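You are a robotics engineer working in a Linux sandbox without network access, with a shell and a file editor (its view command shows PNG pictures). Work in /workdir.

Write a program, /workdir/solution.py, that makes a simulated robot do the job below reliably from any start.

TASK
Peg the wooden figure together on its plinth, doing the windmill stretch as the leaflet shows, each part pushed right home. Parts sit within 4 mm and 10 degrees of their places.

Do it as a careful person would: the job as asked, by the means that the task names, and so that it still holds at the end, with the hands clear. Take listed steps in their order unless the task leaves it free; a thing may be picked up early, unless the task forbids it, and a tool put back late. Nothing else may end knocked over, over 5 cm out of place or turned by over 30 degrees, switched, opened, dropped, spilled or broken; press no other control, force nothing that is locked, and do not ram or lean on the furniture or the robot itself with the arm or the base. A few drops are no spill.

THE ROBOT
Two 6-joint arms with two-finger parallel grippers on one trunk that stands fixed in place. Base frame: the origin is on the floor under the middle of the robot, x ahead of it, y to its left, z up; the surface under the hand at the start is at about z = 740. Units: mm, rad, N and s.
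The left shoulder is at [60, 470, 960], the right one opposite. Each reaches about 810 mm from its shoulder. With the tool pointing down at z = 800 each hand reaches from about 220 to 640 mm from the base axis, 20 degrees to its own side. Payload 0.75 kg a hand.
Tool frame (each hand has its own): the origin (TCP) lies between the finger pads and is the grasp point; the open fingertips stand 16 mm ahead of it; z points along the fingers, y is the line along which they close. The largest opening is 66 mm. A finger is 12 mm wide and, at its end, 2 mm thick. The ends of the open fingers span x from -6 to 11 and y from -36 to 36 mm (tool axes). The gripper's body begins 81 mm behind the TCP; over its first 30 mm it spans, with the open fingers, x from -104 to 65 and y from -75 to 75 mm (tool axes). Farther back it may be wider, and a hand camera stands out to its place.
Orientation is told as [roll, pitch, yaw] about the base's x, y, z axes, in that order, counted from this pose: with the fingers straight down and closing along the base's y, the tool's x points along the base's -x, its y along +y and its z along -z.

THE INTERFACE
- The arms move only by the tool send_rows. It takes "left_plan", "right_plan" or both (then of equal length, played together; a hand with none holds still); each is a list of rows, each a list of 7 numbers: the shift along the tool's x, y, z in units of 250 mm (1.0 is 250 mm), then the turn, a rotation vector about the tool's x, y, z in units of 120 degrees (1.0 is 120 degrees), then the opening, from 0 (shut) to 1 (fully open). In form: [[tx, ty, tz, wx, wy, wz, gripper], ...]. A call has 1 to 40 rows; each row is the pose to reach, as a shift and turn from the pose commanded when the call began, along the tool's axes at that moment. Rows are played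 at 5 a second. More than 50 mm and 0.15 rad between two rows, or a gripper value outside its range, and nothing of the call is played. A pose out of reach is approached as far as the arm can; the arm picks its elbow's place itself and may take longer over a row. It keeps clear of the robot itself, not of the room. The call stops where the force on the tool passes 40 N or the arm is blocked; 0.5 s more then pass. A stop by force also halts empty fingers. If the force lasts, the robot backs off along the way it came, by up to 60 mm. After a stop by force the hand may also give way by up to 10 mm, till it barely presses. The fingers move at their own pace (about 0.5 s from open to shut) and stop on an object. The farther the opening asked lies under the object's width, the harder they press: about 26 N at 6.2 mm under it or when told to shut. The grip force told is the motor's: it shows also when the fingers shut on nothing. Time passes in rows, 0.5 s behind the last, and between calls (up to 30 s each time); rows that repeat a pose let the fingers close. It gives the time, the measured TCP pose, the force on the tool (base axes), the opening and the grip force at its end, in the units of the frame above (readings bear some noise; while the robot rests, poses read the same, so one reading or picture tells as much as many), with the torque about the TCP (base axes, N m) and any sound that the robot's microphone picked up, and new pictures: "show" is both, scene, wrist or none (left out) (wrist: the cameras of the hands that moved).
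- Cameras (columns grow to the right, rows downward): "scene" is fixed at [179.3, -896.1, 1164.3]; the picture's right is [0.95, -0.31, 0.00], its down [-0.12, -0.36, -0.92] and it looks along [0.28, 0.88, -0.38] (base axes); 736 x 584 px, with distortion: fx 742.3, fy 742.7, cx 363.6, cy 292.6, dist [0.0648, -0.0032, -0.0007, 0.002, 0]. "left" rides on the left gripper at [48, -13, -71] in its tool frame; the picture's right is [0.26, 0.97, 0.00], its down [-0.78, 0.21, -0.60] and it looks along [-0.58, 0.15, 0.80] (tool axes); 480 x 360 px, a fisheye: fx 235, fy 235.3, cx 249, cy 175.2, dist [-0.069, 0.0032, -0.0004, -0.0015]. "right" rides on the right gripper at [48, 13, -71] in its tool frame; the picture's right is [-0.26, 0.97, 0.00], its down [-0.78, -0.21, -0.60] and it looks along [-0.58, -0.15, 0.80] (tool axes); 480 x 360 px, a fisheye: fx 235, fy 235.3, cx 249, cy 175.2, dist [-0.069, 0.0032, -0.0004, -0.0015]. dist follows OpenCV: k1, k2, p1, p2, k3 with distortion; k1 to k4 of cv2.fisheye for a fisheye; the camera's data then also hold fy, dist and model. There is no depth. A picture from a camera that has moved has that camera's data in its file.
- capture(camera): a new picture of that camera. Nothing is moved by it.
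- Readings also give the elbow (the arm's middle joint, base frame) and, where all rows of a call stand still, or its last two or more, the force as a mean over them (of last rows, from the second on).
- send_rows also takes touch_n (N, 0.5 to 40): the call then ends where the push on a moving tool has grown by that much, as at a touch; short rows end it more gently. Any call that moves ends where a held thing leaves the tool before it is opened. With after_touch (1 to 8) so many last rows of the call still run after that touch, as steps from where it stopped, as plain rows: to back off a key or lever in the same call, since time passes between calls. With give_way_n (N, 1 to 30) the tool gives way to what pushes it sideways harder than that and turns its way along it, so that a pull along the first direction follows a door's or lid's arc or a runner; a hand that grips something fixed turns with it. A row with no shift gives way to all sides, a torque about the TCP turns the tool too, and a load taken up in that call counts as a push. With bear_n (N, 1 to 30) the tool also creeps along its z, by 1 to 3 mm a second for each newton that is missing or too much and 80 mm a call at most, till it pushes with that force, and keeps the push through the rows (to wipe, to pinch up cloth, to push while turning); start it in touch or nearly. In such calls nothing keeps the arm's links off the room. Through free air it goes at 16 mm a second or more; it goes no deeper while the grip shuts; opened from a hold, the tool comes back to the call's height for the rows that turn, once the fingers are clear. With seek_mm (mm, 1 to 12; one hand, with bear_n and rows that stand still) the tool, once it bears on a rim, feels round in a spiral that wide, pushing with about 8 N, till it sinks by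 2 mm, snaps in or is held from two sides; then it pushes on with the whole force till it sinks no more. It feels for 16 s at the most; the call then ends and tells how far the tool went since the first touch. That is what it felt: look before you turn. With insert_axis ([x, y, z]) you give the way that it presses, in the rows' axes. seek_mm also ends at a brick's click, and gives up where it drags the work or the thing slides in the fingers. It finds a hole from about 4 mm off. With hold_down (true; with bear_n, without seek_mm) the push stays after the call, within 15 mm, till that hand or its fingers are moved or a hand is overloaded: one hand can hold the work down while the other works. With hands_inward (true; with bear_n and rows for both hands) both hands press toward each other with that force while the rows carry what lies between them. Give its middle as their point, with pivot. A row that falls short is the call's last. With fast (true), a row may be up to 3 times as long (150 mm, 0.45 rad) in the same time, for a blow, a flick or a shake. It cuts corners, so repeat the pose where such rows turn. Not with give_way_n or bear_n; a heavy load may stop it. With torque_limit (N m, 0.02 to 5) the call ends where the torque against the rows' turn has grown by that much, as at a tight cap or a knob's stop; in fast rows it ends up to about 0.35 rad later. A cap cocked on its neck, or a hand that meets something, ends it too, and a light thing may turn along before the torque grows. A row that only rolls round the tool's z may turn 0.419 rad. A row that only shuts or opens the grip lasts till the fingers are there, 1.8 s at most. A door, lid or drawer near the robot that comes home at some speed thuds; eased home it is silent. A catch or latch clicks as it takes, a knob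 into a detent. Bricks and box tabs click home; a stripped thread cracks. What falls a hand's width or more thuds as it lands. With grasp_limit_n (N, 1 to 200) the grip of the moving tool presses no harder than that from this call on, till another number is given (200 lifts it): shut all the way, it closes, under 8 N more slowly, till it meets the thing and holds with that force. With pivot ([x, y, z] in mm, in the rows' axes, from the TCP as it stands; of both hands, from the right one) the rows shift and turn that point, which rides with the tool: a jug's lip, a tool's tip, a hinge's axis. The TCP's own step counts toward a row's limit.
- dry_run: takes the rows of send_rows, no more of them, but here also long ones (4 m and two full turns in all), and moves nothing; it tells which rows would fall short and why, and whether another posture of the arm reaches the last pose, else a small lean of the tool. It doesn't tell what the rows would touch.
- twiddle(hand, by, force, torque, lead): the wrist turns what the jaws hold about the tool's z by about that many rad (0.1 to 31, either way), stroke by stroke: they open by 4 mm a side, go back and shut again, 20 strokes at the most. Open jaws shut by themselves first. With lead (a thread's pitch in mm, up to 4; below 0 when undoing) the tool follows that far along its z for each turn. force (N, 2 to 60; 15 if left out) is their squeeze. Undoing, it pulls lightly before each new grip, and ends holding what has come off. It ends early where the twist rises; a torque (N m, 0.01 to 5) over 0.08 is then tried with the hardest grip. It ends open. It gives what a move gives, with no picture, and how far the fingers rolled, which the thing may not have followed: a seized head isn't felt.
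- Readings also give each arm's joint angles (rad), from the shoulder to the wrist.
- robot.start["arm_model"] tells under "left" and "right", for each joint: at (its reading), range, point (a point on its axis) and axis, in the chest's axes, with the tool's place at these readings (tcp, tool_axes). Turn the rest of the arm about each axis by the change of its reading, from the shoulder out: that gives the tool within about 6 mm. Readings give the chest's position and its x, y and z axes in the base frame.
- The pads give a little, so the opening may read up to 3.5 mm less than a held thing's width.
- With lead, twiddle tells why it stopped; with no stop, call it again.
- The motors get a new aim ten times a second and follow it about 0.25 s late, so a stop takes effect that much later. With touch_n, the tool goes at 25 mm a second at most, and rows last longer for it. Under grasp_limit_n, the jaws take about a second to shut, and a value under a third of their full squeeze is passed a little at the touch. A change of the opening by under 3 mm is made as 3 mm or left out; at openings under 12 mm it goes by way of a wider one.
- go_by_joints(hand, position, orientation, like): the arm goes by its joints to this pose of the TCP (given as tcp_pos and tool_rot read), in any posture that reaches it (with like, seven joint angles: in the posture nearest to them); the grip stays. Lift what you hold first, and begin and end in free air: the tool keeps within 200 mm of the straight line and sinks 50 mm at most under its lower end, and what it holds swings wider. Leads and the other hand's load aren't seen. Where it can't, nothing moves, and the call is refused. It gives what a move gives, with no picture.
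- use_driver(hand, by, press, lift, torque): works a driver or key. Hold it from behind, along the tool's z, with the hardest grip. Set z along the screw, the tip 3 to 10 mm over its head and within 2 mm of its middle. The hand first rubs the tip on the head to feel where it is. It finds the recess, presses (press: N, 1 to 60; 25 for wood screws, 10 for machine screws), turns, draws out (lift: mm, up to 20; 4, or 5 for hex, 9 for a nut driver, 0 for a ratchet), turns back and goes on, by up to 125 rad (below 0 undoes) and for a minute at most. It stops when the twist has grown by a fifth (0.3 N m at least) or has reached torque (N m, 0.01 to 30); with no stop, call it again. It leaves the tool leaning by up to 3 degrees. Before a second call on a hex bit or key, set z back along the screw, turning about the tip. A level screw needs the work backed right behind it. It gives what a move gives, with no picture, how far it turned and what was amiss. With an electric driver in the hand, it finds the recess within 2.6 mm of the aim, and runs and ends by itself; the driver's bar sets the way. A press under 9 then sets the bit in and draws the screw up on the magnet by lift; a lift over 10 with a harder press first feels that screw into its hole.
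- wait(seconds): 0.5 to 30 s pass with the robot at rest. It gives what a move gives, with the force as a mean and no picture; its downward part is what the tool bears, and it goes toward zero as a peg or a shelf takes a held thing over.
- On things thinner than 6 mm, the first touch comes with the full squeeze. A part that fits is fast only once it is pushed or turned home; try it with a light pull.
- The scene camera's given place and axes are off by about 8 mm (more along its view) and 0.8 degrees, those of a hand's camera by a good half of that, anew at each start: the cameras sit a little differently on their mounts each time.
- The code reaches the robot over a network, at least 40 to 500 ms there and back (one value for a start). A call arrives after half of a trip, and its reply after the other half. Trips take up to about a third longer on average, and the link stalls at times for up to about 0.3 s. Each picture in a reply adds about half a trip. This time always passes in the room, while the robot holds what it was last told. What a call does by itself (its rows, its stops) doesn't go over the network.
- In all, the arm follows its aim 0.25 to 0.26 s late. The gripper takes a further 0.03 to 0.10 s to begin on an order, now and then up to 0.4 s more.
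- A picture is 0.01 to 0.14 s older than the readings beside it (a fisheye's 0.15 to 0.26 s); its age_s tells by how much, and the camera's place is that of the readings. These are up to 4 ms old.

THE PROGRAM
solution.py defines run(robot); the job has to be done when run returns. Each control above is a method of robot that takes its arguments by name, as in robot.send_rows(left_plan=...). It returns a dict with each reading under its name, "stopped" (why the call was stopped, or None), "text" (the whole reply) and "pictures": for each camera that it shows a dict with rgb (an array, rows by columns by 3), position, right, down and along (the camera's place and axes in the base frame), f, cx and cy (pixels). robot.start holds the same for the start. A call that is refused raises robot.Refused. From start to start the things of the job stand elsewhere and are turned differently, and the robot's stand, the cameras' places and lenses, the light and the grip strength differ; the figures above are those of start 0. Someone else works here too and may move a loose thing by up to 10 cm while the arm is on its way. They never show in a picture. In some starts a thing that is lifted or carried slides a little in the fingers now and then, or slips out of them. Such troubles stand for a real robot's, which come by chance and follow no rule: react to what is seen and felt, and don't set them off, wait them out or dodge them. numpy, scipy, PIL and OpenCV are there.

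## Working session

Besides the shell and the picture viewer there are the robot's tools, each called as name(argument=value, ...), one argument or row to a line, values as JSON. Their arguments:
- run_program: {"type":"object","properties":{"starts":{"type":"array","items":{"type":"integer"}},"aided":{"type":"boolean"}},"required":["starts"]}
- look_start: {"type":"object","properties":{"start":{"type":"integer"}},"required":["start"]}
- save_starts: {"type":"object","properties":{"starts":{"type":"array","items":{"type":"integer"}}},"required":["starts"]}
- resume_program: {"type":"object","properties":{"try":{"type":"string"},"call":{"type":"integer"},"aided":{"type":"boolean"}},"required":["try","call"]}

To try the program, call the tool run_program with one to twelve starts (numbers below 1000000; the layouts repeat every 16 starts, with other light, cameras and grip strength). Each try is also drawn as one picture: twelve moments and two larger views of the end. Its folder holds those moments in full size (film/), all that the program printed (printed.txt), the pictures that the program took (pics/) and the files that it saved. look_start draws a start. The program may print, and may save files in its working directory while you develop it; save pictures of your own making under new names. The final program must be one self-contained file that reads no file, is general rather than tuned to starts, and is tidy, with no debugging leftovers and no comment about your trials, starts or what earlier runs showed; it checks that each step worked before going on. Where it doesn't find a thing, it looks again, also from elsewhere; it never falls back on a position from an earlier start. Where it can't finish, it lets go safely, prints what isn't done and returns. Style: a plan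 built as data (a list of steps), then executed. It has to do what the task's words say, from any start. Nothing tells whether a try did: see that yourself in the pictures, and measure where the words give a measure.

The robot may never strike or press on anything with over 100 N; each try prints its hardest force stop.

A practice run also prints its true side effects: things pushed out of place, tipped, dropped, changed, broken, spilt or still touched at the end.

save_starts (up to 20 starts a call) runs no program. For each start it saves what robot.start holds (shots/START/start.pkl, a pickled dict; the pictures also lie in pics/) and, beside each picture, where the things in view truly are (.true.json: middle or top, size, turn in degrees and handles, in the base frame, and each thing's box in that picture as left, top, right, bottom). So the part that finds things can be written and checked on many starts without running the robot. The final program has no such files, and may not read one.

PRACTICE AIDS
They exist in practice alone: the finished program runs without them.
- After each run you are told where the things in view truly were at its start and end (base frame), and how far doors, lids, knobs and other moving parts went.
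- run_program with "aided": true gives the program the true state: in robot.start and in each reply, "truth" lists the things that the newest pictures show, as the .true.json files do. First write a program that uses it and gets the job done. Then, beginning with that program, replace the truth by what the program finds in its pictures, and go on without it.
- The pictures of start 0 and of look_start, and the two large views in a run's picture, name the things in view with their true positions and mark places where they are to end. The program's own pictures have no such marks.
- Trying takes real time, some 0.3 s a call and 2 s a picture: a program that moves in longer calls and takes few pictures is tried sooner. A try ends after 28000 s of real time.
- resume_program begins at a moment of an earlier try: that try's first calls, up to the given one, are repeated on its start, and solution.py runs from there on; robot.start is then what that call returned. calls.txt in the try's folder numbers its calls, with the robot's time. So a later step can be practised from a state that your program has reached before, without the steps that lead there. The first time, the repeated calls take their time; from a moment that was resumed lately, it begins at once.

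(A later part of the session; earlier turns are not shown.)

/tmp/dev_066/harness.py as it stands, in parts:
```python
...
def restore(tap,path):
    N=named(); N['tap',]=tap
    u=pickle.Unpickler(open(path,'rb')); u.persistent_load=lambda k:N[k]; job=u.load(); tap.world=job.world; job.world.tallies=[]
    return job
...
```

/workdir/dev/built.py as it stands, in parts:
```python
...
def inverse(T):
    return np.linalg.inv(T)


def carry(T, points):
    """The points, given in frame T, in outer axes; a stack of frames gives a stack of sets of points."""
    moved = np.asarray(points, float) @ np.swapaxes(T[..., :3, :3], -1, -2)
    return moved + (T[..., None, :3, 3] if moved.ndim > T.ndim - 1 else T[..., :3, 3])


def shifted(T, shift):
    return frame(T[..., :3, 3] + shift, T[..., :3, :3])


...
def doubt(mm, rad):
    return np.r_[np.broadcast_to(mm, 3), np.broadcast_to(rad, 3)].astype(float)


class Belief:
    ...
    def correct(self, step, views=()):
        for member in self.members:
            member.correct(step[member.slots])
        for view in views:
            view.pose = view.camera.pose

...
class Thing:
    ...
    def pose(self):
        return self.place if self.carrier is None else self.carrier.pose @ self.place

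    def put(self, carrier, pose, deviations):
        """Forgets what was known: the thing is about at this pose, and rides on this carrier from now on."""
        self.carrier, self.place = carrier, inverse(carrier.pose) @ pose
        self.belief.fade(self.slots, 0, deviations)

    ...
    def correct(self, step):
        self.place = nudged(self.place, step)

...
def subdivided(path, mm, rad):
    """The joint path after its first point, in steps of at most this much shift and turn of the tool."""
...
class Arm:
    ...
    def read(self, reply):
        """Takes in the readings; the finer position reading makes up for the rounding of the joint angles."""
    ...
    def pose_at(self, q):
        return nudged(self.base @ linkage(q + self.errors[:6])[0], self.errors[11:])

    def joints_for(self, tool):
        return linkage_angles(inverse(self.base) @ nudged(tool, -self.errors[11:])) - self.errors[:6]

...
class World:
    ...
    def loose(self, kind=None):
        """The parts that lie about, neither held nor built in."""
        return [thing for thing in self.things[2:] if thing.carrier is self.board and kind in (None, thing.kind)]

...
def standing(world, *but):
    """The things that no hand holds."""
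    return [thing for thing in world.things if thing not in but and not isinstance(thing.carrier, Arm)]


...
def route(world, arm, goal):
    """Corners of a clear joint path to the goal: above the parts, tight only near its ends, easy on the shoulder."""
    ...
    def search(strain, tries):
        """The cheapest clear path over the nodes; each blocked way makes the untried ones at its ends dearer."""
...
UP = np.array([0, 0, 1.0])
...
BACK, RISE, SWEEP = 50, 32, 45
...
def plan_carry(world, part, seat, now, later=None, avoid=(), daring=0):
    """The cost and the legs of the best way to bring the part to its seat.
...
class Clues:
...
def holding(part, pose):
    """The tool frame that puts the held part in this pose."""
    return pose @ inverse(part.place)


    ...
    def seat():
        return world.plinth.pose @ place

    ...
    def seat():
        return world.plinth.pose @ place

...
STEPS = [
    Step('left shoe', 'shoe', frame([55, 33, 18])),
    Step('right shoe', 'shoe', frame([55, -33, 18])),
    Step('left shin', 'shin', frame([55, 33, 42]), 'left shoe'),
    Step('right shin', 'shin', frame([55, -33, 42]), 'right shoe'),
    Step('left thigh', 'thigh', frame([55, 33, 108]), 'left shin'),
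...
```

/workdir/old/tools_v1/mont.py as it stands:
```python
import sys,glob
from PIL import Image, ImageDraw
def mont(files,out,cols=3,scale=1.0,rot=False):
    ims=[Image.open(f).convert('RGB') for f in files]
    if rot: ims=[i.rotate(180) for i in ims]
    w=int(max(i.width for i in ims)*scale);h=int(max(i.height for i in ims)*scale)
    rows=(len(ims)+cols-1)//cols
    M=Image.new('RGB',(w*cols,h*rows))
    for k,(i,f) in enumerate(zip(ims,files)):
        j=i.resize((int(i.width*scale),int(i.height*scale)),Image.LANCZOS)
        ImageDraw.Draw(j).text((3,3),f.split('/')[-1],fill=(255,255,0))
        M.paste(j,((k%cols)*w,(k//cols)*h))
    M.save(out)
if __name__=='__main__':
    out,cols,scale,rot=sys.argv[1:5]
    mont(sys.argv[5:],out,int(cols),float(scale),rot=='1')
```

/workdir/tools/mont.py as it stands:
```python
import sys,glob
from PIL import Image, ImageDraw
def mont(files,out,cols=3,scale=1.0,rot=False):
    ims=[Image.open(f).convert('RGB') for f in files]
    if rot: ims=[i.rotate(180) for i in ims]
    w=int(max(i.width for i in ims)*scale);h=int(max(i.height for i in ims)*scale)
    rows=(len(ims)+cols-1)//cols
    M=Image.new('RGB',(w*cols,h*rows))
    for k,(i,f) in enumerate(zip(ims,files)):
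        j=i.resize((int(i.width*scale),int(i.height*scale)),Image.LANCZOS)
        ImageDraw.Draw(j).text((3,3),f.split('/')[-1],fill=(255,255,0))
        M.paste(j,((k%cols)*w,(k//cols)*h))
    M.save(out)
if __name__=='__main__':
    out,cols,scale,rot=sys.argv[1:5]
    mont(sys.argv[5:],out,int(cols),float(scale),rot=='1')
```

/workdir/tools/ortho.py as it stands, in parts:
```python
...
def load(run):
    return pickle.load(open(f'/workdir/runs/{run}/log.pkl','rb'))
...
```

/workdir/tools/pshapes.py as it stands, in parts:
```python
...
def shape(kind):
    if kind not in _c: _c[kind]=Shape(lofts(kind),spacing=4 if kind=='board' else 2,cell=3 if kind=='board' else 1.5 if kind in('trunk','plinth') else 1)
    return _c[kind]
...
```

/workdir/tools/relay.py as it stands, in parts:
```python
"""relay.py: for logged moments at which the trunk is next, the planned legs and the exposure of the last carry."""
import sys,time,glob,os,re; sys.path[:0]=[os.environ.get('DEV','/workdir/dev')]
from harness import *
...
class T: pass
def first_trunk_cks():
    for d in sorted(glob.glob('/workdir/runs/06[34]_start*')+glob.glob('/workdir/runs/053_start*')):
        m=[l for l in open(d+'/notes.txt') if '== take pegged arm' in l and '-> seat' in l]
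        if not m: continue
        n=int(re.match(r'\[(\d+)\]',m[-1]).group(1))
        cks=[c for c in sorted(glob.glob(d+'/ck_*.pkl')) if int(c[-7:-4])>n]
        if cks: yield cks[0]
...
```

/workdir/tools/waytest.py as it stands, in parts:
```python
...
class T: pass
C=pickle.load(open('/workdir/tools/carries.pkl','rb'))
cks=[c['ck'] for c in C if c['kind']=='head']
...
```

run_program(
  starts=[241,243,245,246,247,254,265,252,258,248],
)

```text
start 241: the program ran to its end; ended at 917 s after 577 calls; force stops 0; side effects: none; picture: runs/068_start241/film.png
truly, at the start (base frame, mm): toy shoe middle [440.0, 51.0, 766.0], turned -77.0 degrees; toy shoe middle [373.0, -437.0, 764.0], turned 177.0 degrees; figure shin middle [458.0, 124.0, 787.0], turned 134.0 degrees; figure shin middle [588.0, -378.0, 787.0], turned 146.0 degrees; figure thigh middle [369.0, 9.0, 789.0], turned -180.0 degrees; figure thigh middle [692.0, -135.0, 789.0], turned 75.0 degrees; hip block middle [617.0, -291.0, 771.0], turned -36.0 degrees; pegged arm middle [650.0, 140.0, 821.0], turned -90.0 degrees; figure trunk middle [598.0, 50.0, 807.0], turned -90.0 degrees; wristband arm middle [660.0, -380.0, 813.0], turned -90.0 degrees; figure head middle [380.0, -282.0, 780.0], turned -76.0 degrees; massage knob middle [391.0, -740.0, 753.0], turned 90.0 degrees; massage knob middle [391.0, -800.0, 753.0], turned 90.0 degrees; massage knob middle [391.0, -680.0, 753.0], turned 90.0 degrees; massage knob middle [391.0, -620.0, 753.0], turned 90.0 degrees; machine housing middle [511.0, -710.0, 765.0], turned -90.0 degrees
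truly, at the end (base frame, mm): toy shoe middle [551.0, -158.0, 784.0], turned -89.0 degrees; toy shoe middle [551.0, -93.0, 784.0], turned -87.0 degrees; figure shin middle [565.0, -158.0, 829.0], turned 146.0 degrees; figure shin middle [566.0, -92.0, 829.0], turned -151.0 degrees; figure thigh middle [566.0, -91.0, 897.0], turned -171.0 degrees; figure thigh middle [566.0, -158.0, 897.0], turned 99.0 degrees; hip block middle [566.0, -124.0, 949.0], turned 90.0 degrees; pegged arm middle [465.0, -125.0, 839.0], turned -110.0 degrees; figure trunk middle [504.0, -125.0, 959.0], turned -89.0 degrees; wristband arm middle [466.0, -125.0, 1071.0], turned -45.0 degrees; figure head middle [408.0, -126.0, 962.0], turned 166.0 degrees; kneading disc middle [420.0, -525.0, 751.0], turned -90.0 degrees; massage knob middle [391.0, -620.0, 753.0], turned 90.0 degrees; massage knob middle [391.0, -680.0, 753.0], turned 90.0 degrees; kneading disc middle [538.0, -525.0, 751.0], turned -90.0 degrees; massage knob middle [391.0, -740.0, 753.0], turned 90.0 degrees
the figure is built

start 243: the program ran to its end; ended at 1065 s after 658 calls; force stops 0; side effects: none; picture: runs/068_start243/film.png
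truly, at the start (base frame, mm): toy shoe middle [428.0, 56.0, 766.0], turned -14.0 degrees; toy shoe middle [351.0, -138.0, 762.0], turned -1.0 degrees; figure shin middle [391.0, 148.0, 787.0], turned -72.0 degrees; figure shin middle [604.0, -304.0, 787.0], turned -64.0 degrees; figure thigh middle [481.0, 140.0, 789.0], turned -171.0 degrees; figure thigh middle [686.0, -273.0, 789.0], turned 35.0 degrees; hip block middle [668.0, -153.0, 771.0], turned 90.0 degrees; pegged arm middle [650.0, 140.0, 821.0], turned -90.0 degrees; figure trunk middle [598.0, 50.0, 807.0], turned -90.0 degrees; wristband arm middle [660.0, -380.0, 813.0], turned -90.0 degrees; figure head middle [458.0, -281.0, 780.0], turned -66.0 degrees; weighted plinth middle [510.0, -125.0, 763.0], turned -90.0 degrees; figure kit board middle [535.0, -125.0, 778.0], turned -90.0 degrees
truly, at the end (base frame, mm): toy shoe middle [551.0, -92.0, 784.0], turned -90.0 degrees; toy shoe middle [551.0, -159.0, 784.0], turned -87.0 degrees; figure shin middle [565.0, -158.0, 829.0], turned -51.0 degrees; figure shin middle [565.0, -92.0, 829.0], turned 39.0 degrees; figure thigh middle [565.0, -158.0, 897.0], turned 146.0 degrees; figure thigh middle [565.0, -92.0, 897.0], turned 104.0 degrees; hip block middle [565.0, -125.0, 949.0], turned 89.0 degrees; pegged arm middle [465.0, -125.0, 839.0], turned -105.0 degrees; figure trunk middle [504.0, -125.0, 959.0], turned -89.0 degrees; wristband arm middle [465.0, -125.0, 1071.0], turned -47.0 degrees; figure head middle [408.0, -126.0, 962.0], turned -82.0 degrees; kneading disc middle [420.0, -525.0, 751.0], turned -90.0 degrees; massage knob middle [391.0, -620.0, 753.0], turned 90.0 degrees; massage knob middle [391.0, -680.0, 753.0], turned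 90.0 degrees; kneading disc middle [538.0, -525.0, 751.0], turned -90.0 degrees; massage knob middle [391.0, -740.0, 753.0], turned 90.0 degrees
trouble: the shoe lies otherwise than it seemed
the figure is built

start 245: the program ran to its end; ended at 1083 s after 650 calls; force stops 0; side effects: none; picture: runs/068_start245/film.png
truly, at the start (base frame, mm): toy shoe middle [407.0, 239.0, 766.0], turned -93.0 degrees; toy shoe middle [652.0, -288.0, 762.0], turned -88.0 degrees; figure shin middle [326.0, 7.0, 787.0], turned 120.0 degrees; figure shin middle [361.0, -288.0, 779.0], turned 3.0 degrees; figure thigh middle [402.0, 167.0, 789.0], turned -27.0 degrees; figure thigh middle [507.0, -210.0, 789.0], turned 115.0 degrees; hip block middle [591.0, -124.0, 771.0], turned 85.0 degrees; pegged arm middle [600.0, 290.0, 821.0], turned -90.0 degrees; figure trunk middle [548.0, 200.0, 807.0], turned -90.0 degrees; wristband arm middle [610.0, -230.0, 813.0], turned -90.0 degrees; figure head middle [320.0, 72.0, 780.0], turned 15.0 degrees; massage knob middle [341.0, -650.0, 753.0], turned 90.0 degrees; massage knob middle [341.0, -590.0, 753.0], turned 90.0 degrees; massage knob middle [341.0, -530.0, 753.0], turned 90.0 degrees; machine housing middle [461.0, -560.0, 765.0], turned -90.0 degrees; machine cover middle [438.0, -778.0, 752.0], turned 0.0 degrees
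truly, at the end (base frame, mm): toy shoe middle [501.0, 59.0, 784.0], turned -91.0 degrees; toy shoe middle [501.0, -8.0, 784.0], turned -89.0 degrees; figure shin middle [515.0, 58.0, 829.0], turned -177.0 degrees; figure shin middle [515.0, -8.0, 829.0], turned 138.0 degrees; figure thigh middle [516.0, 58.0, 897.0], turned -116.0 degrees; figure thigh middle [516.0, -8.0, 897.0], turned -132.0 degrees; hip block middle [516.0, 25.0, 949.0], turned -90.0 degrees; pegged arm middle [415.0, 25.0, 839.0], turned -16.0 degrees; figure trunk middle [454.0, 25.0, 959.0], turned -90.0 degrees; wristband arm middle [416.0, 25.0, 1071.0], turned 12.0 degrees; figure head middle [358.0, 25.0, 962.0], turned -76.0 degrees; massage knob middle [341.0, -470.0, 753.0], turned 90.0 degrees; massage knob middle [341.0, -530.0, 753.0], turned 90.0 degrees; massage knob middle [341.0, -590.0, 753.0], turned 90.0 degrees; kneading disc middle [370.0, -375.0, 751.0], turned -90.0 degrees; massage knob middle [341.0, -650.0, 753.0], turned 90.0 degrees
the figure is built

start 246: the program ran to its end; ended at 1045 s after 663 calls; force stops 0; side effects: fig trunk on the floor; picture: runs/068_start246/film.png
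truly, at the start (base frame, mm): toy shoe middle [369.0, 241.0, 763.0], turned 167.0 degrees; toy shoe middle [442.0, -266.0, 766.0], turned 167.0 degrees; figure shin middle [459.0, 142.0, 787.0], turned 25.0 degrees; figure shin middle [372.0, -69.0, 787.0], turned -132.0 degrees; figure thigh middle [583.0, 221.0, 789.0], turned 97.0 degrees; figure thigh middle [368.0, -296.0, 789.0], turned 124.0 degrees; hip block middle [679.0, -210.0, 771.0], turned -94.0 degrees; pegged arm middle [650.0, 190.0, 821.0], turned -90.0 degrees; figure trunk middle [598.0, 100.0, 807.0], turned -90.0 degrees; wristband arm middle [660.0, -330.0, 813.0], turned -90.0 degrees; figure head middle [370.0, -215.0, 780.0], turned -137.0 degrees; weighted plinth middle [510.0, -75.0, 763.0], turned -90.0 degrees; figure kit board middle [535.0, -75.0, 778.0], turned -90.0 degrees
truly, at the end (base frame, mm): toy shoe middle [551.0, -108.0, 784.0], turned -89.0 degrees; toy shoe middle [551.0, -42.0, 784.0], turned -90.0 degrees; figure shin middle [565.0, -107.0, 829.0], turned 68.0 degrees; figure shin middle [565.0, -41.0, 829.0], turned 161.0 degrees; figure thigh middle [565.0, -107.0, 897.0], turned 66.0 degrees; figure thigh middle [565.0, -41.0, 897.0], turned 48.0 degrees; hip block middle [565.0, -74.0, 949.0], turned 90.0 degrees; pegged arm middle [465.0, -75.0, 839.0], turned -115.0 degrees; figure trunk middle [981.0, 553.0, 34.0], turned 162.0 degrees; wristband arm middle [660.0, -330.0, 813.0], turned -90.0 degrees; figure head middle [370.0, -215.0, 780.0], turned -137.0 degrees; massage knob middle [391.0, -570.0, 753.0], turned 90.0 degrees; kneading disc middle [420.0, -475.0, 751.0], turned -90.0 degrees; massage knob middle [391.0, -630.0, 753.0], turned 90.0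 degrees
trouble: the left arm stopped: stopped in row 14 (left hand): the held thing left the tool; the commanded pose is now the measured one
trouble: no trunk is to be seen
trouble: no trunk is to be seen
trouble: no trunk is to be seen
trouble: no trunk is to be seen
trouble: no trunk is to be seen
trouble: no trunk is to be seen
not done: trunk, wristband arm, head

start 247: the program ran to its end; ended at 1532 s after 825 calls; force stops 0; side effects: none; picture: runs/068_start247/film.png
truly, at the start (base frame, mm): toy shoe middle [378.0, 214.0, 766.0], turned 37.0 degrees; toy shoe middle [560.0, -332.0, 766.0], turned -174.0 degrees; figure shin middle [379.0, 143.0, 787.0], turned 56.0 degrees; figure shin middle [408.0, -206.0, 787.0], turned -30.0 degrees; figure thigh middle [357.0, 80.0, 789.0], turned -5.0 degrees; figure thigh middle [702.0, -349.0, 776.0], turned -104.0 degrees; hip block middle [613.0, -127.0, 771.0], turned -99.0 degrees; pegged arm middle [600.0, 190.0, 821.0], turned -90.0 degrees; figure trunk middle [548.0, 100.0, 807.0], turned -90.0 degrees; wristband arm middle [610.0, -330.0, 813.0], turned -90.0 degrees; figure head middle [355.0, -344.0, 780.0], turned 30.0 degrees; weighted plinth middle [460.0, -75.0, 763.0], turned -90.0 degrees; figure kit board middle [485.0, -75.0, 778.0], turned -90.0 degrees
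truly, at the end (base frame, mm): toy shoe middle [502.0, -108.0, 784.0], turned -90.0 degrees; toy shoe middle [502.0, -42.0, 784.0], turned -90.0 degrees; figure shin middle [516.0, -108.0, 829.0], turned 64.0 degrees; figure shin middle [516.0, -42.0, 829.0], turned 53.0 degrees; figure thigh middle [516.0, -42.0, 897.0], turned -73.0 degrees; figure thigh middle [516.0, -108.0, 897.0], turned -48.0 degrees; hip block middle [516.0, -74.0, 949.0], turned -90.0 degrees; pegged arm middle [415.0, -75.0, 839.0], turned -44.0 degrees; figure trunk middle [454.0, -75.0, 959.0], turned -89.0 degrees; wristband arm middle [416.0, -75.0, 1071.0], turned 17.0 degrees; figure head middle [358.0, -76.0, 961.0], turned -88.0 degrees; massage knob middle [341.0, -570.0, 753.0], turned 90.0 degrees; kneading disc middle [370.0, -475.0, 751.0], turned -90.0 degrees; massage knob middle [341.0, -630.0, 753.0], turned 90.0 degrees; kneading disc middle [488.0, -475.0, 751.0], turned -90.0 degrees; massage knob middle [341.0, -690.0, 753.0], turned 90.0 degrees
the figure is built

start 254: the program ran to its end; ended at 1010 s after 673 calls; force stops 0; side effects: none; picture: runs/068_start254/film.png
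truly, at the start (base frame, mm): toy shoe middle [596.0, -109.0, 766.0], turned 155.0 degrees; toy shoe middle [277.0, -402.0, 766.0], turned 13.0 degrees; figure shin middle [367.0, 165.0, 787.0], turned 112.0 degrees; figure shin middle [462.0, -313.0, 787.0], turned -81.0 degrees; figure thigh middle [478.0, 150.0, 789.0], turned -25.0 degrees; figure thigh middle [374.0, -492.0, 759.0], turned -7.0 degrees; hip block middle [545.0, -255.0, 771.0], turned -2.0 degrees; pegged arm middle [550.0, 140.0, 821.0], turned -90.0 degrees; figure trunk middle [439.0, 34.0, 789.0], turned 84.0 degrees; wristband arm middle [560.0, -380.0, 813.0], turned -90.0 degrees; figure head middle [312.0, 3.0, 780.0], turned -52.0 degrees; weighted plinth middle [410.0, -125.0, 763.0], turned -90.0 degrees; figure kit board middle [435.0, -125.0, 778.0], turned -90.0 degrees
truly, at the end (base frame, mm): toy shoe middle [452.0, -158.0, 784.0], turned -88.0 degrees; toy shoe middle [451.0, -92.0, 784.0], turned -89.0 degrees; figure shin middle [466.0, -158.0, 829.0], turned 173.0 degrees; figure shin middle [466.0, -92.0, 829.0], turned 116.0 degrees; figure thigh middle [466.0, -92.0, 897.0], turned 12.0 degrees; figure thigh middle [466.0, -158.0, 897.0], turned 134.0 degrees; hip block middle [466.0, -125.0, 949.0], turned 90.0 degrees; pegged arm middle [366.0, -125.0, 839.0], turned -46.0 degrees; figure trunk middle [404.0, -125.0, 959.0], turned -90.0 degrees; wristband arm middle [366.0, -125.0, 1071.0], turned 21.0 degrees; figure head middle [308.0, -125.0, 961.0], turned -89.0 degrees; kneading disc middle [318.0, -526.0, 751.0], turned -91.0 degrees; massage knob middle [291.0, -620.0, 753.0], turned 90.0 degrees; kneading disc middle [435.0, -524.0, 751.0], turned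 -87.0 degrees; massage knob middle [291.0, -680.0, 753.0], turned 90.0 degrees; idler gear middle [545.0, -510.0, 750.0], turned -90.0 degrees
the figure is built

start 265: the program ran to its end; ended at 1067 s after 702 calls; force stops 0; side effects: none; picture: runs/068_start265/film.png
truly, at the start (base frame, mm): toy shoe middle [323.0, -106.0, 766.0], turned -172.0 degrees; toy shoe middle [523.0, -206.0, 766.0], turned 146.0 degrees; figure shin middle [329.0, 115.0, 787.0], turned -3.0 degrees; figure shin middle [594.0, 5.0, 787.0], turned -5.0 degrees; figure thigh middle [486.0, 217.0, 789.0], turned 13.0 degrees; figure thigh middle [627.0, -105.0, 789.0], turned 55.0 degrees; hip block middle [600.0, -220.0, 771.0], turned -90.0 degrees; pegged arm middle [600.0, 190.0, 821.0], turned -90.0 degrees; figure trunk middle [438.0, 69.0, 789.0], turned 86.0 degrees; wristband arm middle [610.0, -330.0, 813.0], turned -90.0 degrees; figure head middle [561.0, -357.0, 780.0], turned 86.0 degrees; weighted plinth middle [460.0, -75.0, 763.0], turned -90.0 degrees; figure kit board middle [485.0, -75.0, 778.0], turned -90.0 degrees; kneading disc middle [370.0, -475.0, 751.0], turned -90.0 degrees; kneading disc middle [488.0, -475.0, 751.0], turned -90.0 degrees; idler gear middle [595.0, -460.0, 750.0], turned -90.0 degrees
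truly, at the end (base frame, mm): toy shoe middle [501.0, -42.0, 784.0], turned -90.0 degrees; toy shoe middle [502.0, -108.0, 784.0], turned -90.0 degrees; figure shin middle [515.0, -42.0, 829.0], turned -31.0 degrees; figure shin middle [516.0, -108.0, 829.0], turned -100.0 degrees; figure thigh middle [516.0, -42.0, 897.0], turned 64.0 degrees; figure thigh middle [516.0, -108.0, 897.0], turned 54.0 degrees; hip block middle [516.0, -74.0, 949.0], turned 90.0 degrees; pegged arm middle [415.0, -75.0, 839.0], turned -47.0 degrees; figure trunk middle [454.0, -75.0, 959.0], turned -90.0 degrees; figure head middle [358.0, -75.0, 962.0], turned -82.0 degrees; kneading disc middle [370.0, -475.0, 751.0], turned -90.0 degrees; massage knob middle [341.0, -570.0, 753.0], turned 90.0 degrees; massage knob middle [341.0, -630.0, 753.0], turned 90.0 degrees; kneading disc middle [488.0, -475.0, 751.0], turned -90.0 degrees; massage knob middle [341.0, -690.0, 753.0], turned 90.0 degrees; machine housing middle [461.0, -660.0, 765.0], turned -90.0 degrees
the figure is built

start 252: the program ran to its end; ended at 1165 s after 800 calls; force stops 0; side effects: none; picture: runs/068_start252/film.png
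truly, at the start (base frame, mm): toy shoe middle [591.0, -65.0, 766.0], turned -169.0 degrees; toy shoe middle [545.0, -356.0, 766.0], turned 174.0 degrees; figure shin middle [533.0, 223.0, 787.0], turned -161.0 degrees; figure shin middle [438.0, -209.0, 787.0], turned 12.0 degrees; figure thigh middle [646.0, 133.0, 789.0], turned 77.0 degrees; figure thigh middle [320.0, -151.0, 789.0], turned -17.0 degrees; hip block middle [600.0, -220.0, 771.0], turned -90.0 degrees; pegged arm middle [600.0, 190.0, 821.0], turned -90.0 degrees; figure trunk middle [488.0, 67.0, 789.0], turned 85.0 degrees; wristband arm middle [610.0, -330.0, 813.0], turned -90.0 degrees; figure head middle [319.0, -65.0, 780.0], turned -14.0 degrees; weighted plinth middle [460.0, -75.0, 763.0], turned -90.0 degrees; figure kit board middle [485.0, -75.0, 778.0], turned -90.0 degrees
truly, at the end (base frame, mm): toy shoe middle [501.0, -108.0, 784.0], turned -89.0 degrees; toy shoe middle [501.0, -42.0, 784.0], turned -90.0 degrees; figure shin middle [515.0, -108.0, 829.0], turned 145.0 degrees; figure shin middle [516.0, -42.0, 829.0], turned 83.0 degrees; figure thigh middle [516.0, -108.0, 897.0], turned 88.0 degrees; figure thigh middle [516.0, -42.0, 897.0], turned -166.0 degrees; hip block middle [516.0, -75.0, 949.0], turned 89.0 degrees; pegged arm middle [416.0, -75.0, 839.0], turned -110.0 degrees; figure trunk middle [454.0, -75.0, 959.0], turned -90.0 degrees; wristband arm middle [416.0, -75.0, 1071.0], turned 19.0 degrees; figure head middle [358.0, -74.0, 962.0], turned -87.0 degrees; kneading disc middle [370.0, -475.0, 751.0], turned -90.0 degrees; massage knob middle [341.0, -570.0, 753.0], turned 90.0 degrees; massage knob middle [341.0, -630.0, 753.0], turned 90.0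 degrees; kneading disc middle [488.0, -475.0, 751.0], turned -90.0 degrees; massage knob middle [341.0, -690.0, 753.0], turned 90.0 degrees
trouble: the shoe is not where it should be
the figure is built

start 258: the program ran to its end; ended at 895 s after 586 calls; force stops 0; side effects: none; picture: runs/068_start258/film.png
truly, at the start (base frame, mm): toy shoe middle [361.0, -4.0, 766.0], turned 36.0 degrees; toy shoe middle [276.0, -243.0, 766.0], turned -169.0 degrees; figure shin middle [503.0, 110.0, 787.0], turned 5.0 degrees; figure shin middle [337.0, -311.0, 787.0], turned 165.0 degrees; figure thigh middle [392.0, 118.0, 789.0], turned 145.0 degrees; figure thigh middle [424.0, -465.0, 789.0], turned -139.0 degrees; hip block middle [549.0, -339.0, 771.0], turned -111.0 degrees; pegged arm middle [550.0, 90.0, 821.0], turned -90.0 degrees; figure trunk middle [498.0, 0.0, 807.0], turned -90.0 degrees; wristband arm middle [560.0, -430.0, 813.0], turned -90.0 degrees; figure head middle [549.0, -166.0, 780.0], turned 129.0 degrees; weighted plinth middle [410.0, -175.0, 763.0], turned -90.0 degrees; figure kit board middle [435.0, -175.0, 778.0], turned -90.0 degrees
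truly, at the end (base frame, mm): toy shoe middle [451.0, -208.0, 784.0], turned -90.0 degrees; toy shoe middle [451.0, -142.0, 784.0], turned -91.0 degrees; figure shin middle [465.0, -208.0, 829.0], turned 132.0 degrees; figure shin middle [466.0, -142.0, 829.0], turned -157.0 degrees; figure thigh middle [466.0, -208.0, 897.0], turned -134.0 degrees; figure thigh middle [466.0, -142.0, 897.0], turned -80.0 degrees; hip block middle [465.0, -174.0, 949.0], turned 90.0 degrees; pegged arm middle [365.0, -175.0, 839.0], turned -90.0 degrees; figure trunk middle [404.0, -175.0, 959.0], turned -90.0 degrees; wristband arm middle [366.0, -175.0, 1071.0], turned -24.0 degrees; figure head middle [308.0, -176.0, 962.0], turned -147.0 degrees; kneading disc middle [320.0, -575.0, 751.0], turned -90.0 degrees; kneading disc middle [438.0, -575.0, 751.0], turned -90.0 degrees; massage knob middle [291.0, -670.0, 753.0], turned 90.0 degrees; massage knob middle [291.0, -730.0, 753.0], turned 90.0 degrees; idler gear middle [545.0, -560.0, 750.0], turned -90.0 degrees
the figure is built

start 248: the program ran to its end; ended at 845 s after 533 calls; force stops 0; side effects: none; picture: runs/068_start248/film.png
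truly, at the start (base frame, mm): toy shoe middle [442.0, -335.0, 766.0], turned 42.0 degrees; toy shoe middle [328.0, -414.0, 766.0], turned 110.0 degrees; figure shin middle [353.0, 108.0, 787.0], turned -47.0 degrees; figure shin middle [361.0, -343.0, 787.0], turned -69.0 degrees; figure thigh middle [462.0, 113.0, 789.0], turned -156.0 degrees; figure thigh middle [425.0, -412.0, 789.0], turned 147.0 degrees; hip block middle [615.0, -322.0, 771.0], turned -84.0 degrees; pegged arm middle [600.0, 90.0, 821.0], turned -90.0 degrees; figure trunk middle [548.0, 0.0, 807.0], turned -90.0 degrees; wristband arm middle [610.0, -430.0, 813.0], turned -90.0 degrees; figure head middle [524.0, -298.0, 780.0], turned -74.0 degrees; weighted plinth middle [460.0, -175.0, 763.0], turned -90.0 degrees; figure kit board middle [485.0, -175.0, 778.0], turned -90.0 degrees; kneading disc middle [370.0, -575.0, 751.0], turned -90.0 degrees; kneading disc middle [488.0, -575.0, 751.0], turned -90.0 degrees
truly, at the end (base frame, mm): toy shoe middle [502.0, -142.0, 784.0], turned -90.0 degrees; toy shoe middle [501.0, -208.0, 784.0], turned -90.0 degrees; figure shin middle [516.0, -207.0, 829.0], turned 24.0 degrees; figure shin middle [516.0, -141.0, 829.0], turned 115.0 degrees; figure thigh middle [516.0, -207.0, 897.0], turned -95.0 degrees; figure thigh middle [516.0, -141.0, 897.0], turned -31.0 degrees; hip block middle [516.0, -174.0, 949.0], turned 90.0 degrees; pegged arm middle [415.0, -175.0, 839.0], turned -166.0 degrees; figure trunk middle [454.0, -175.0, 959.0], turned -89.0 degrees; wristband arm middle [416.0, -175.0, 1071.0], turned 14.0 degrees; figure head middle [358.0, -176.0, 961.0], turned -61.0 degrees; kneading disc middle [370.0, -575.0, 751.0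], turned -90.0 degrees; massage knob middle [341.0, -670.0, 753.0], turned 90.0 degrees; kneading disc middle [488.0, -575.0, 751.0], turned -90.0 degrees; massage knob middle [341.0, -730.0, 753.0], turned 90.0 degrees; idler gear middle [595.0, -560.0, 750.0], turned -90.0 degrees
the figure is built
```

View /workdir/runs/068_start246/film.png

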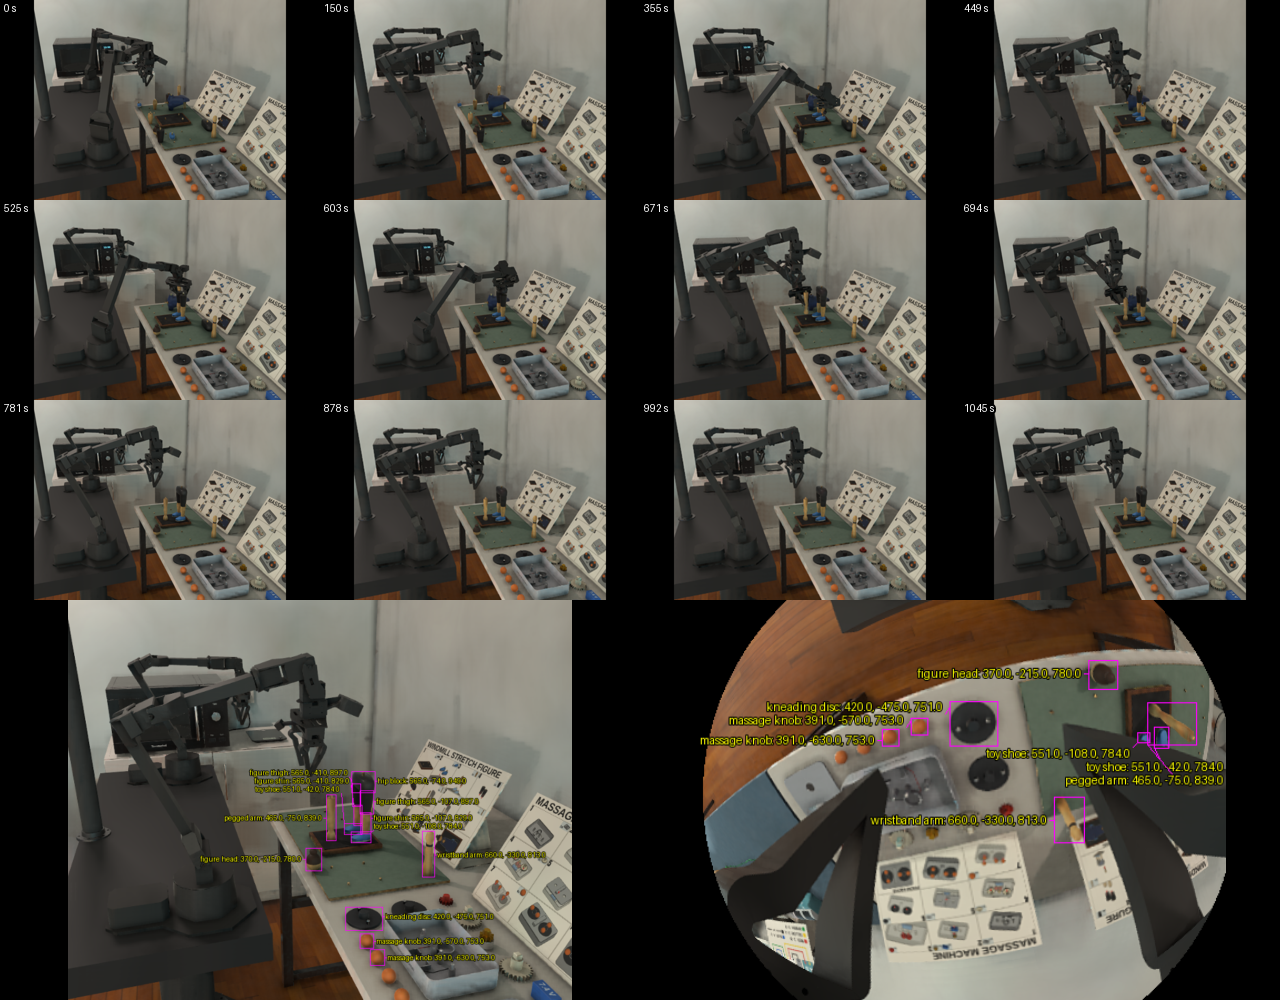

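View /workdir/runs/068_start265/film.png

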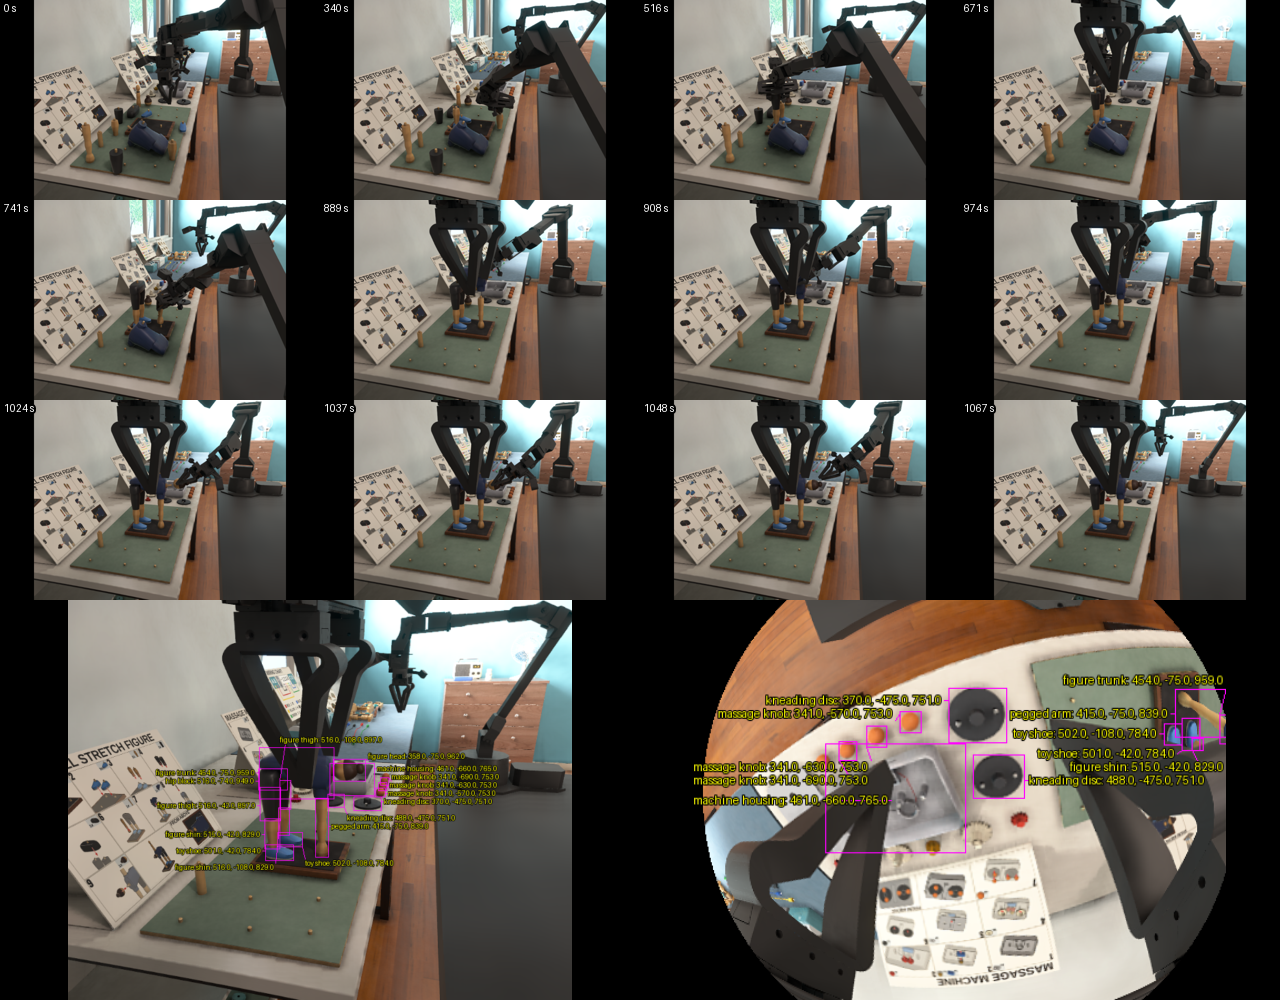

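```bash
cd /workdir && python3 tools/mont.py /tmp/m.png 4 0.8 1 $(ls runs/068_start265/pics/*_{left,right}.png | sort | tail -4); awk '$2>690 && $2<760' runs/068_start246/calls.txt | awk '{printf "%s %s %s | ",$1,$2,substr($4,1,4)}'; echo; ls runs/068_start246/pics | grep png | awk -F_ '$1>=470 && $1<=560' | tr '\n' ' '
```

```text
501 690.9 send | 502 692.7 send | 503 692.8 capt | 504 692.9 capt | 505 693.5 capt | 506 701.3 send | 507 701.4 capt | 508 703.9 send | 509 704.0 capt | 510 706.1 send | 511 706.2 capt | 512 707.7 send | 513 707.7 capt | 514 709.0 send | 515 710.0 send | 516 710.0 capt | 517 711.4 send | 518 712.7 send | 519 714.5 send | 520 717.5 send | 521 717.5 capt | 522 721.1 send | 523 722.1 send | 524 723.3 send | 525 728.7 send | 526 728.7 capt | 527 731.6 send | 528 731.7 capt | 529 735.3 send | 530 735.3 capt | 531 740.0 send | 532 742.8 send | 533 742.9 capt | 534 746.1 send | 535 749.3 send | 536 749.4 capt | 537 753.0 send | 538 753.0 capt | 539 758.0 send | 
471_right.png 472_scene.png 479_right.png 480_scene.png 483_right.png 484_scene.png 485_scene.png 488_left.png 490_left.png 492_left.png 494_left.png 496_left.png 499_left.png 504_left.png 507_left.png 508_scene.png 510_left.png 511_scene.png 513_left.png 514_scene.png 516_left.png 517_scene.png 519_left.png 520_scene.png 528_left.png 529_scene.png 532_left.png 533_scene.png 534_scene.png 536_left.png 538_left.png 540_left.png 542_left.png 545_left.png 550_left.png 555_scene.png 557_right.png 559_right.png 
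```

View /tmp/m.png

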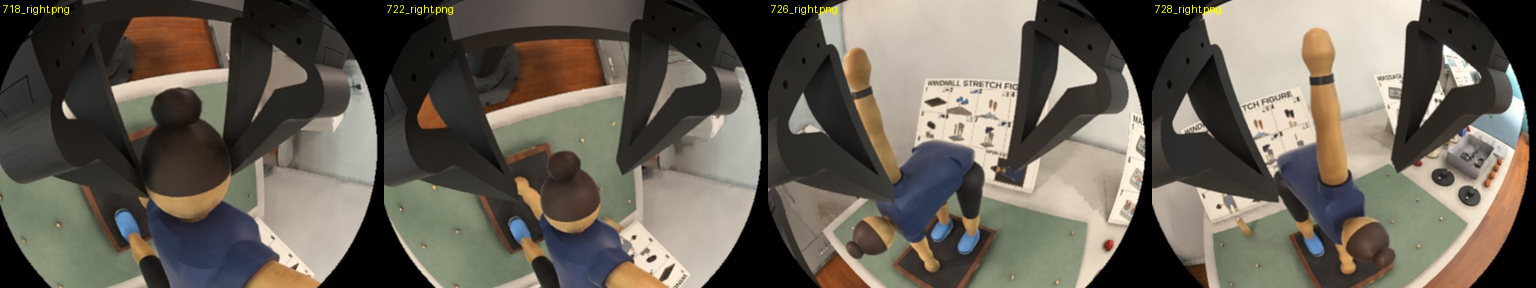

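```bash
cd /workdir && python3 tools/mont.py /tmp/m.png 4 0.8 1 runs/068_start246/pics/{540,542,545,550}_left.png; cat > /tmp/t2.py <<'E'
import sys; sys.path[:0]=['/workdir/dev','/workdir/tools']
from relay import *
ck=[c for c in first_trunk_cks() if 'start214' in c][0]
for seed in range(6):
    job=restore(T(),ck); w=job.world; w.rng=np.random.default_rng(seed)
    part=w.loose('trunk')[0]; seat=job.seat(STEPS[8])
    for a in w.arms.values(): a.q=a.parked; a.correct(0)
    if seed==0: cost,legs=plan_carry(w,part,seat,standing(w,part)); L=legs[0]; hold,spin,rest,hand=L.hold,L.spin,L.rest,L.arm.hand
    a=w.arms[hand]; tool=part.pose@spin@hold.tool
    a.q=a.joints_for(tool); a.correct(0); part.put(a,part.pose,doubt(1,.01)); a.held=part; a.opening=64.7
    a.q=a.joints_for(shifted(tool,RISE*UP)); a.correct(0)
    path=route(w,a,a.joints_for(holding(part,shifted(rest,(RISE+6)*UP))))
    Q=subdivided(np.array([a.q,*np.repeat(path,2,0)]),26,26/250)
    m=carry(inverse(w.board.pose),carry(a.pose_at(Q)@part.place,part.shape.centre))
    print(seed,len(Q),' '.join('(%d,%d,%d)'%tuple(x) for x in m[::2]))
E
OMP_NUM_THREADS=1 python3 /tmp/t2.py; python3 - <<'E'
import json
for n in ('545','550'):
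    d=json.load(open(f'/workdir/runs/068_start246/pics/{n}_left.json')); print(n,{k:d[k] for k in ('position','along')})
E
```

```text
0 14 (87,176,106) (85,177,125) (64,175,117) (36,168,107) (0,153,97) (-20,143,93) (-65,119,77)
1 13 (92,171,108) (94,169,126) (70,164,116) (39,156,104) (2,144,92) (-41,128,81) (-65,119,77)
2 13 (95,175,108) (100,176,127) (75,170,117) (43,159,105) (4,146,92) (-40,129,81) (-65,119,77)
3 13 (79,157,93) (58,121,100) (47,125,100) (16,131,95) (-28,130,89) (-55,128,87) (-65,119,77)
4 14 (93,191,98) (96,208,106) (70,187,106) (37,164,105) (-1,137,103) (-24,123,103) (-65,119,77)
5 15 (101,183,111) (112,192,133) (86,185,132) (49,174,125) (3,159,116) (-22,149,113) (-50,130,88) (-65,119,77)
545 {'position': [490.1, 77.3, 823.6], 'along': [0.9893, 0.144, 0.0237]}
550 {'position': [490.7, 65.3, 851.0], 'along': [0.9723, 0.2223, 0.0724]}
```

View /tmp/m.png

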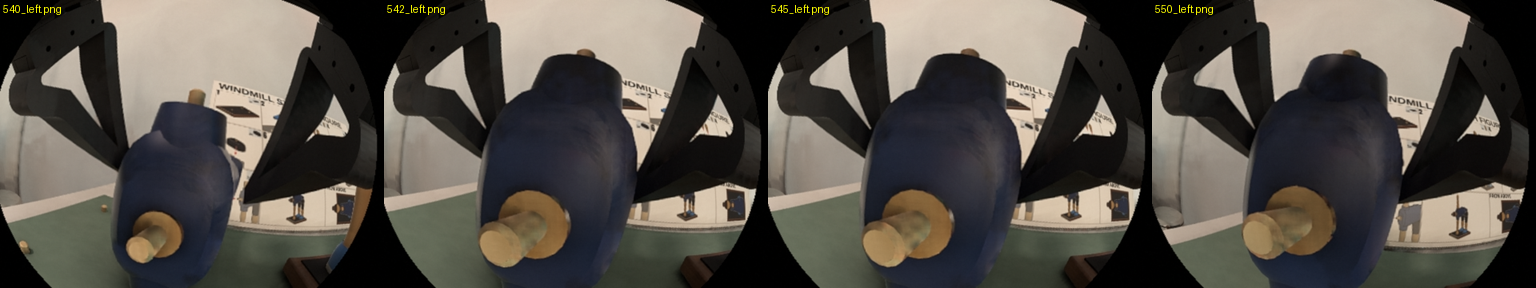

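```bash
cd /workdir && cat > tools/flings.py <<'E'
import sys,glob,re,pickle; import numpy as np
np.set_printoptions(precision=0,suppress=True,linewidth=170)
for d in sorted(glob.glob('/workdir/runs/0[4-6]*_start*')):
    try: notes=open(d+'/notes.txt').read().splitlines()
    except OSError: continue
    kind=None; hits=[]
    for l in notes:
        m=re.search(r'== take (.*?) (left|right) ',l)
        if m: kind,hand=m.groups()
        if 'STOP' in l and 'left the tool' in l and kind in ('trunk','head'): hits.append((int(re.match(r'\[(\d+)\]',l).group(1)),kind,hand,re.search(r'row (\d+)',l).group(1)))
    if not hits: continue
    try: L=pickle.load(open(d+'/log.pkl','rb'))
    except OSError: continue
    for i,kind,hand,row in hits:
        r=L[i][2]; before=[e[2] for e in L[:i] if e[0]=='send_rows'][-1]; after=None
        for e in L[i+1:i+14]:
            for t in (e[2] or {}).get('truth',[]) or []:
                if kind in str(t.get('name',t)): after=t
        print(d.split('/')[-1],i,kind,hand[0],'row',row,'width %.0f'%before[hand+'_gripper_width'],'from',np.array(before[hand+'_tcp_pos']),'tcp',np.array(r[hand+'_tcp_pos']),'->',None if after is None else np.array(after.get('middle')))
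E
python3 tools/flings.py
```

```text
042_start79 605 trunk l row 6 width 7 from [413.  51. 907.] tcp [411.  52. 880.] -> None
042_start79 647 trunk l row 3 width 56 from [440. 144. 825.] tcp [450. 120. 838.] -> None
046_start145 506 trunk l row 10 width 62 from [424.   5. 794.] tcp [422.   6. 790.] -> None
053_start1068 726 head r row 7 width 41 from [323. -67. 812.] tcp [ 297. -110.  834.] -> None
053_start2017 446 trunk l row 8 width 65 from [582.  59. 829.] tcp [506. 120. 828.] -> None
054_start181 564 trunk l row 5 width 65 from [534. 196. 837.] tcp [540. 197. 945.] -> None
054_start190 433 trunk l row 5 width 65 from [447.  28. 826.] tcp [420.  72. 885.] -> None
056_start193 663 head r row 13 width 41 from [ 376. -284.  807.] tcp [ 511. -299.  974.] -> None
056_start223 645 trunk r row 6 width 65 from [374.  60. 838.] tcp [407. -11. 932.] -> None
056_start223 674 trunk l row 27 width 7 from [473.  95. 826.] tcp [444.  78. 978.] -> None
056_start223 733 trunk r row 7 width 65 from [374.  57. 834.] tcp [414.  36. 954.] -> None
056_start223 775 trunk l row 3 width 64 from [492.  89. 827.] tcp [494.  90. 827.] -> None
056_start223 826 trunk l row 30 width 65 from [544.  81. 834.] tcp [412.  44. 866.] -> None
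056_start223 899 trunk l row 22 width 64 from [524.  98. 833.] tcp [403.  65. 879.] -> None
056_start223 994 trunk l row 4 width 64 from [361.  46. 838.] tcp [399.  66. 854.] -> None
056_start223 1021 trunk l row 8 width 62 from [442. 161. 804.] tcp [443. 160. 823.] -> None
061_start223 669 trunk l row 8 width 65 from [366.  54. 829.] tcp [364.  54. 895.] -> None
063_start217 772 trunk r row 15 width 65 from [386.  42. 837.] tcp [ 383.   31. 1004.] -> None
064_start214 725 head r row 18 width 41 from [ 365. -215.  803.] tcp [ 512. -225. 1071.] -> None
064_start223 519 trunk l row 5 width 65 from [519.  40. 845.] tcp [516.  78. 869.] -> None
064_start223 544 trunk l row 33 width 7 from [552. 206. 837.] tcp [474.  92. 928.] -> None
```

```bash
cd /workdir && for x in "053_start2017 446" "054_start181 564" "054_start190 433" "056_start223 645" "056_start223 733" "056_start223 826" "056_start223 899" "061_start223 669" "063_start217 772" "064_start223 519"; do set -- $x; echo -n "$x: "; awk -v n=$2 -F'[][]' '$2+0>n && /trunk/ && /true \[/' runs/$1/notes.txt | head -1 | grep -o "true \[.*" | cut -c1-50; done; sed -n 20,50p dev/kit.py; grep -n "MASSES" dev/kit.py
```

```text
053_start2017 446: true [553 193 781] yaw213 tilt114 foot703
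054_start181 564: true [574 263 783] yaw247 tilt92 foot723
054_start190 433: true [428  60 789] yaw177 tilt29 foot697
056_start223 645: true [498  15 785] yaw248 tilt72 foot721
056_start223 733: true [399  24 795] yaw41 tilt163 foot714
056_start223 826: true [413 121 783] yaw109 tilt92 foot723
056_start223 899: true [373 105 795] yaw-67 tilt163 foot713
061_start223 669: 063_start217 772: true [440  26 799] yaw31 tilt37 foot701
064_start223 519: true [564 123 783] yaw238 tilt92 foot723
    return lathe(list(zip(levels, radii)), colours)


def board_lofts():
    slab = Loft([-BOARD_THICKNESS, -0.8, 0], [oblong(*BOARD_HALF, BOARD_MIDDLE)] * 3, [BROWN, GREEN])
    post = lathe([(0, 8.7), (60.5, 8.7)], WOOD, frame([150, 175, 0]), 16)
    stubs = [(*at, 0) for at in STUBS] + [(150, 175, 60.5)]
    return [slab, post] + [lathe([(0, 3.3), (6.4, 3.3)], WOOD, frame(at), 12) for at in stubs]


def plinth_lofts():
    squares = [block(3.9, 3.9, 18, 29, WOOD, (55, y)) for y in (33, -33)]
    return [block(95, 75, 0, 15.3, BROWN), block(85, 65, 15.3, 18.1, BLACK), peg(18, (-45, 0))] + squares


def shoe_lofts():
    sole, ankle = oval(31.1, 15, 2.7, (-14, 0)), oval(12.2, 11.5, 2.7, (0.5, 0))
    return [Loft([0, 4.2, 12.6, 24], [sole, sole, sole, ankle], [WHITE, BLUE, BLUE]), peg(24)]


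def hip_lofts():
    halves = [(21.9, 53.9), (22.1, 54.9), (22.6, 55.5), (22.9, 54.6), (21.4, 50.7), (20.1, 44.3)]
    return [Loft([0, 4, 12, 22, 30, 34.3], [oval(a, b, 3.2, count=48) for a, b in halves], BLACK), peg(34)]


def trunk_lofts():
    def body(sections, power):
        outlines = [oval(half, (top - low) / 2, power, (0, (top + low) / 2), 48) for _, half, low, top in sections]
        return Loft([section[0] for section in sections], outlines, NAVY, ALONG_X)

    chest = body([(-22.8, 11.8, 44.2, 71.6), (-15.8, 23.3, 20.5, 93.5), (-13.8, 24.9, 18.8, 94), (10, 26.7, 18.6, 97.7),
89:MASSES = {'trunk': 0.27}
```

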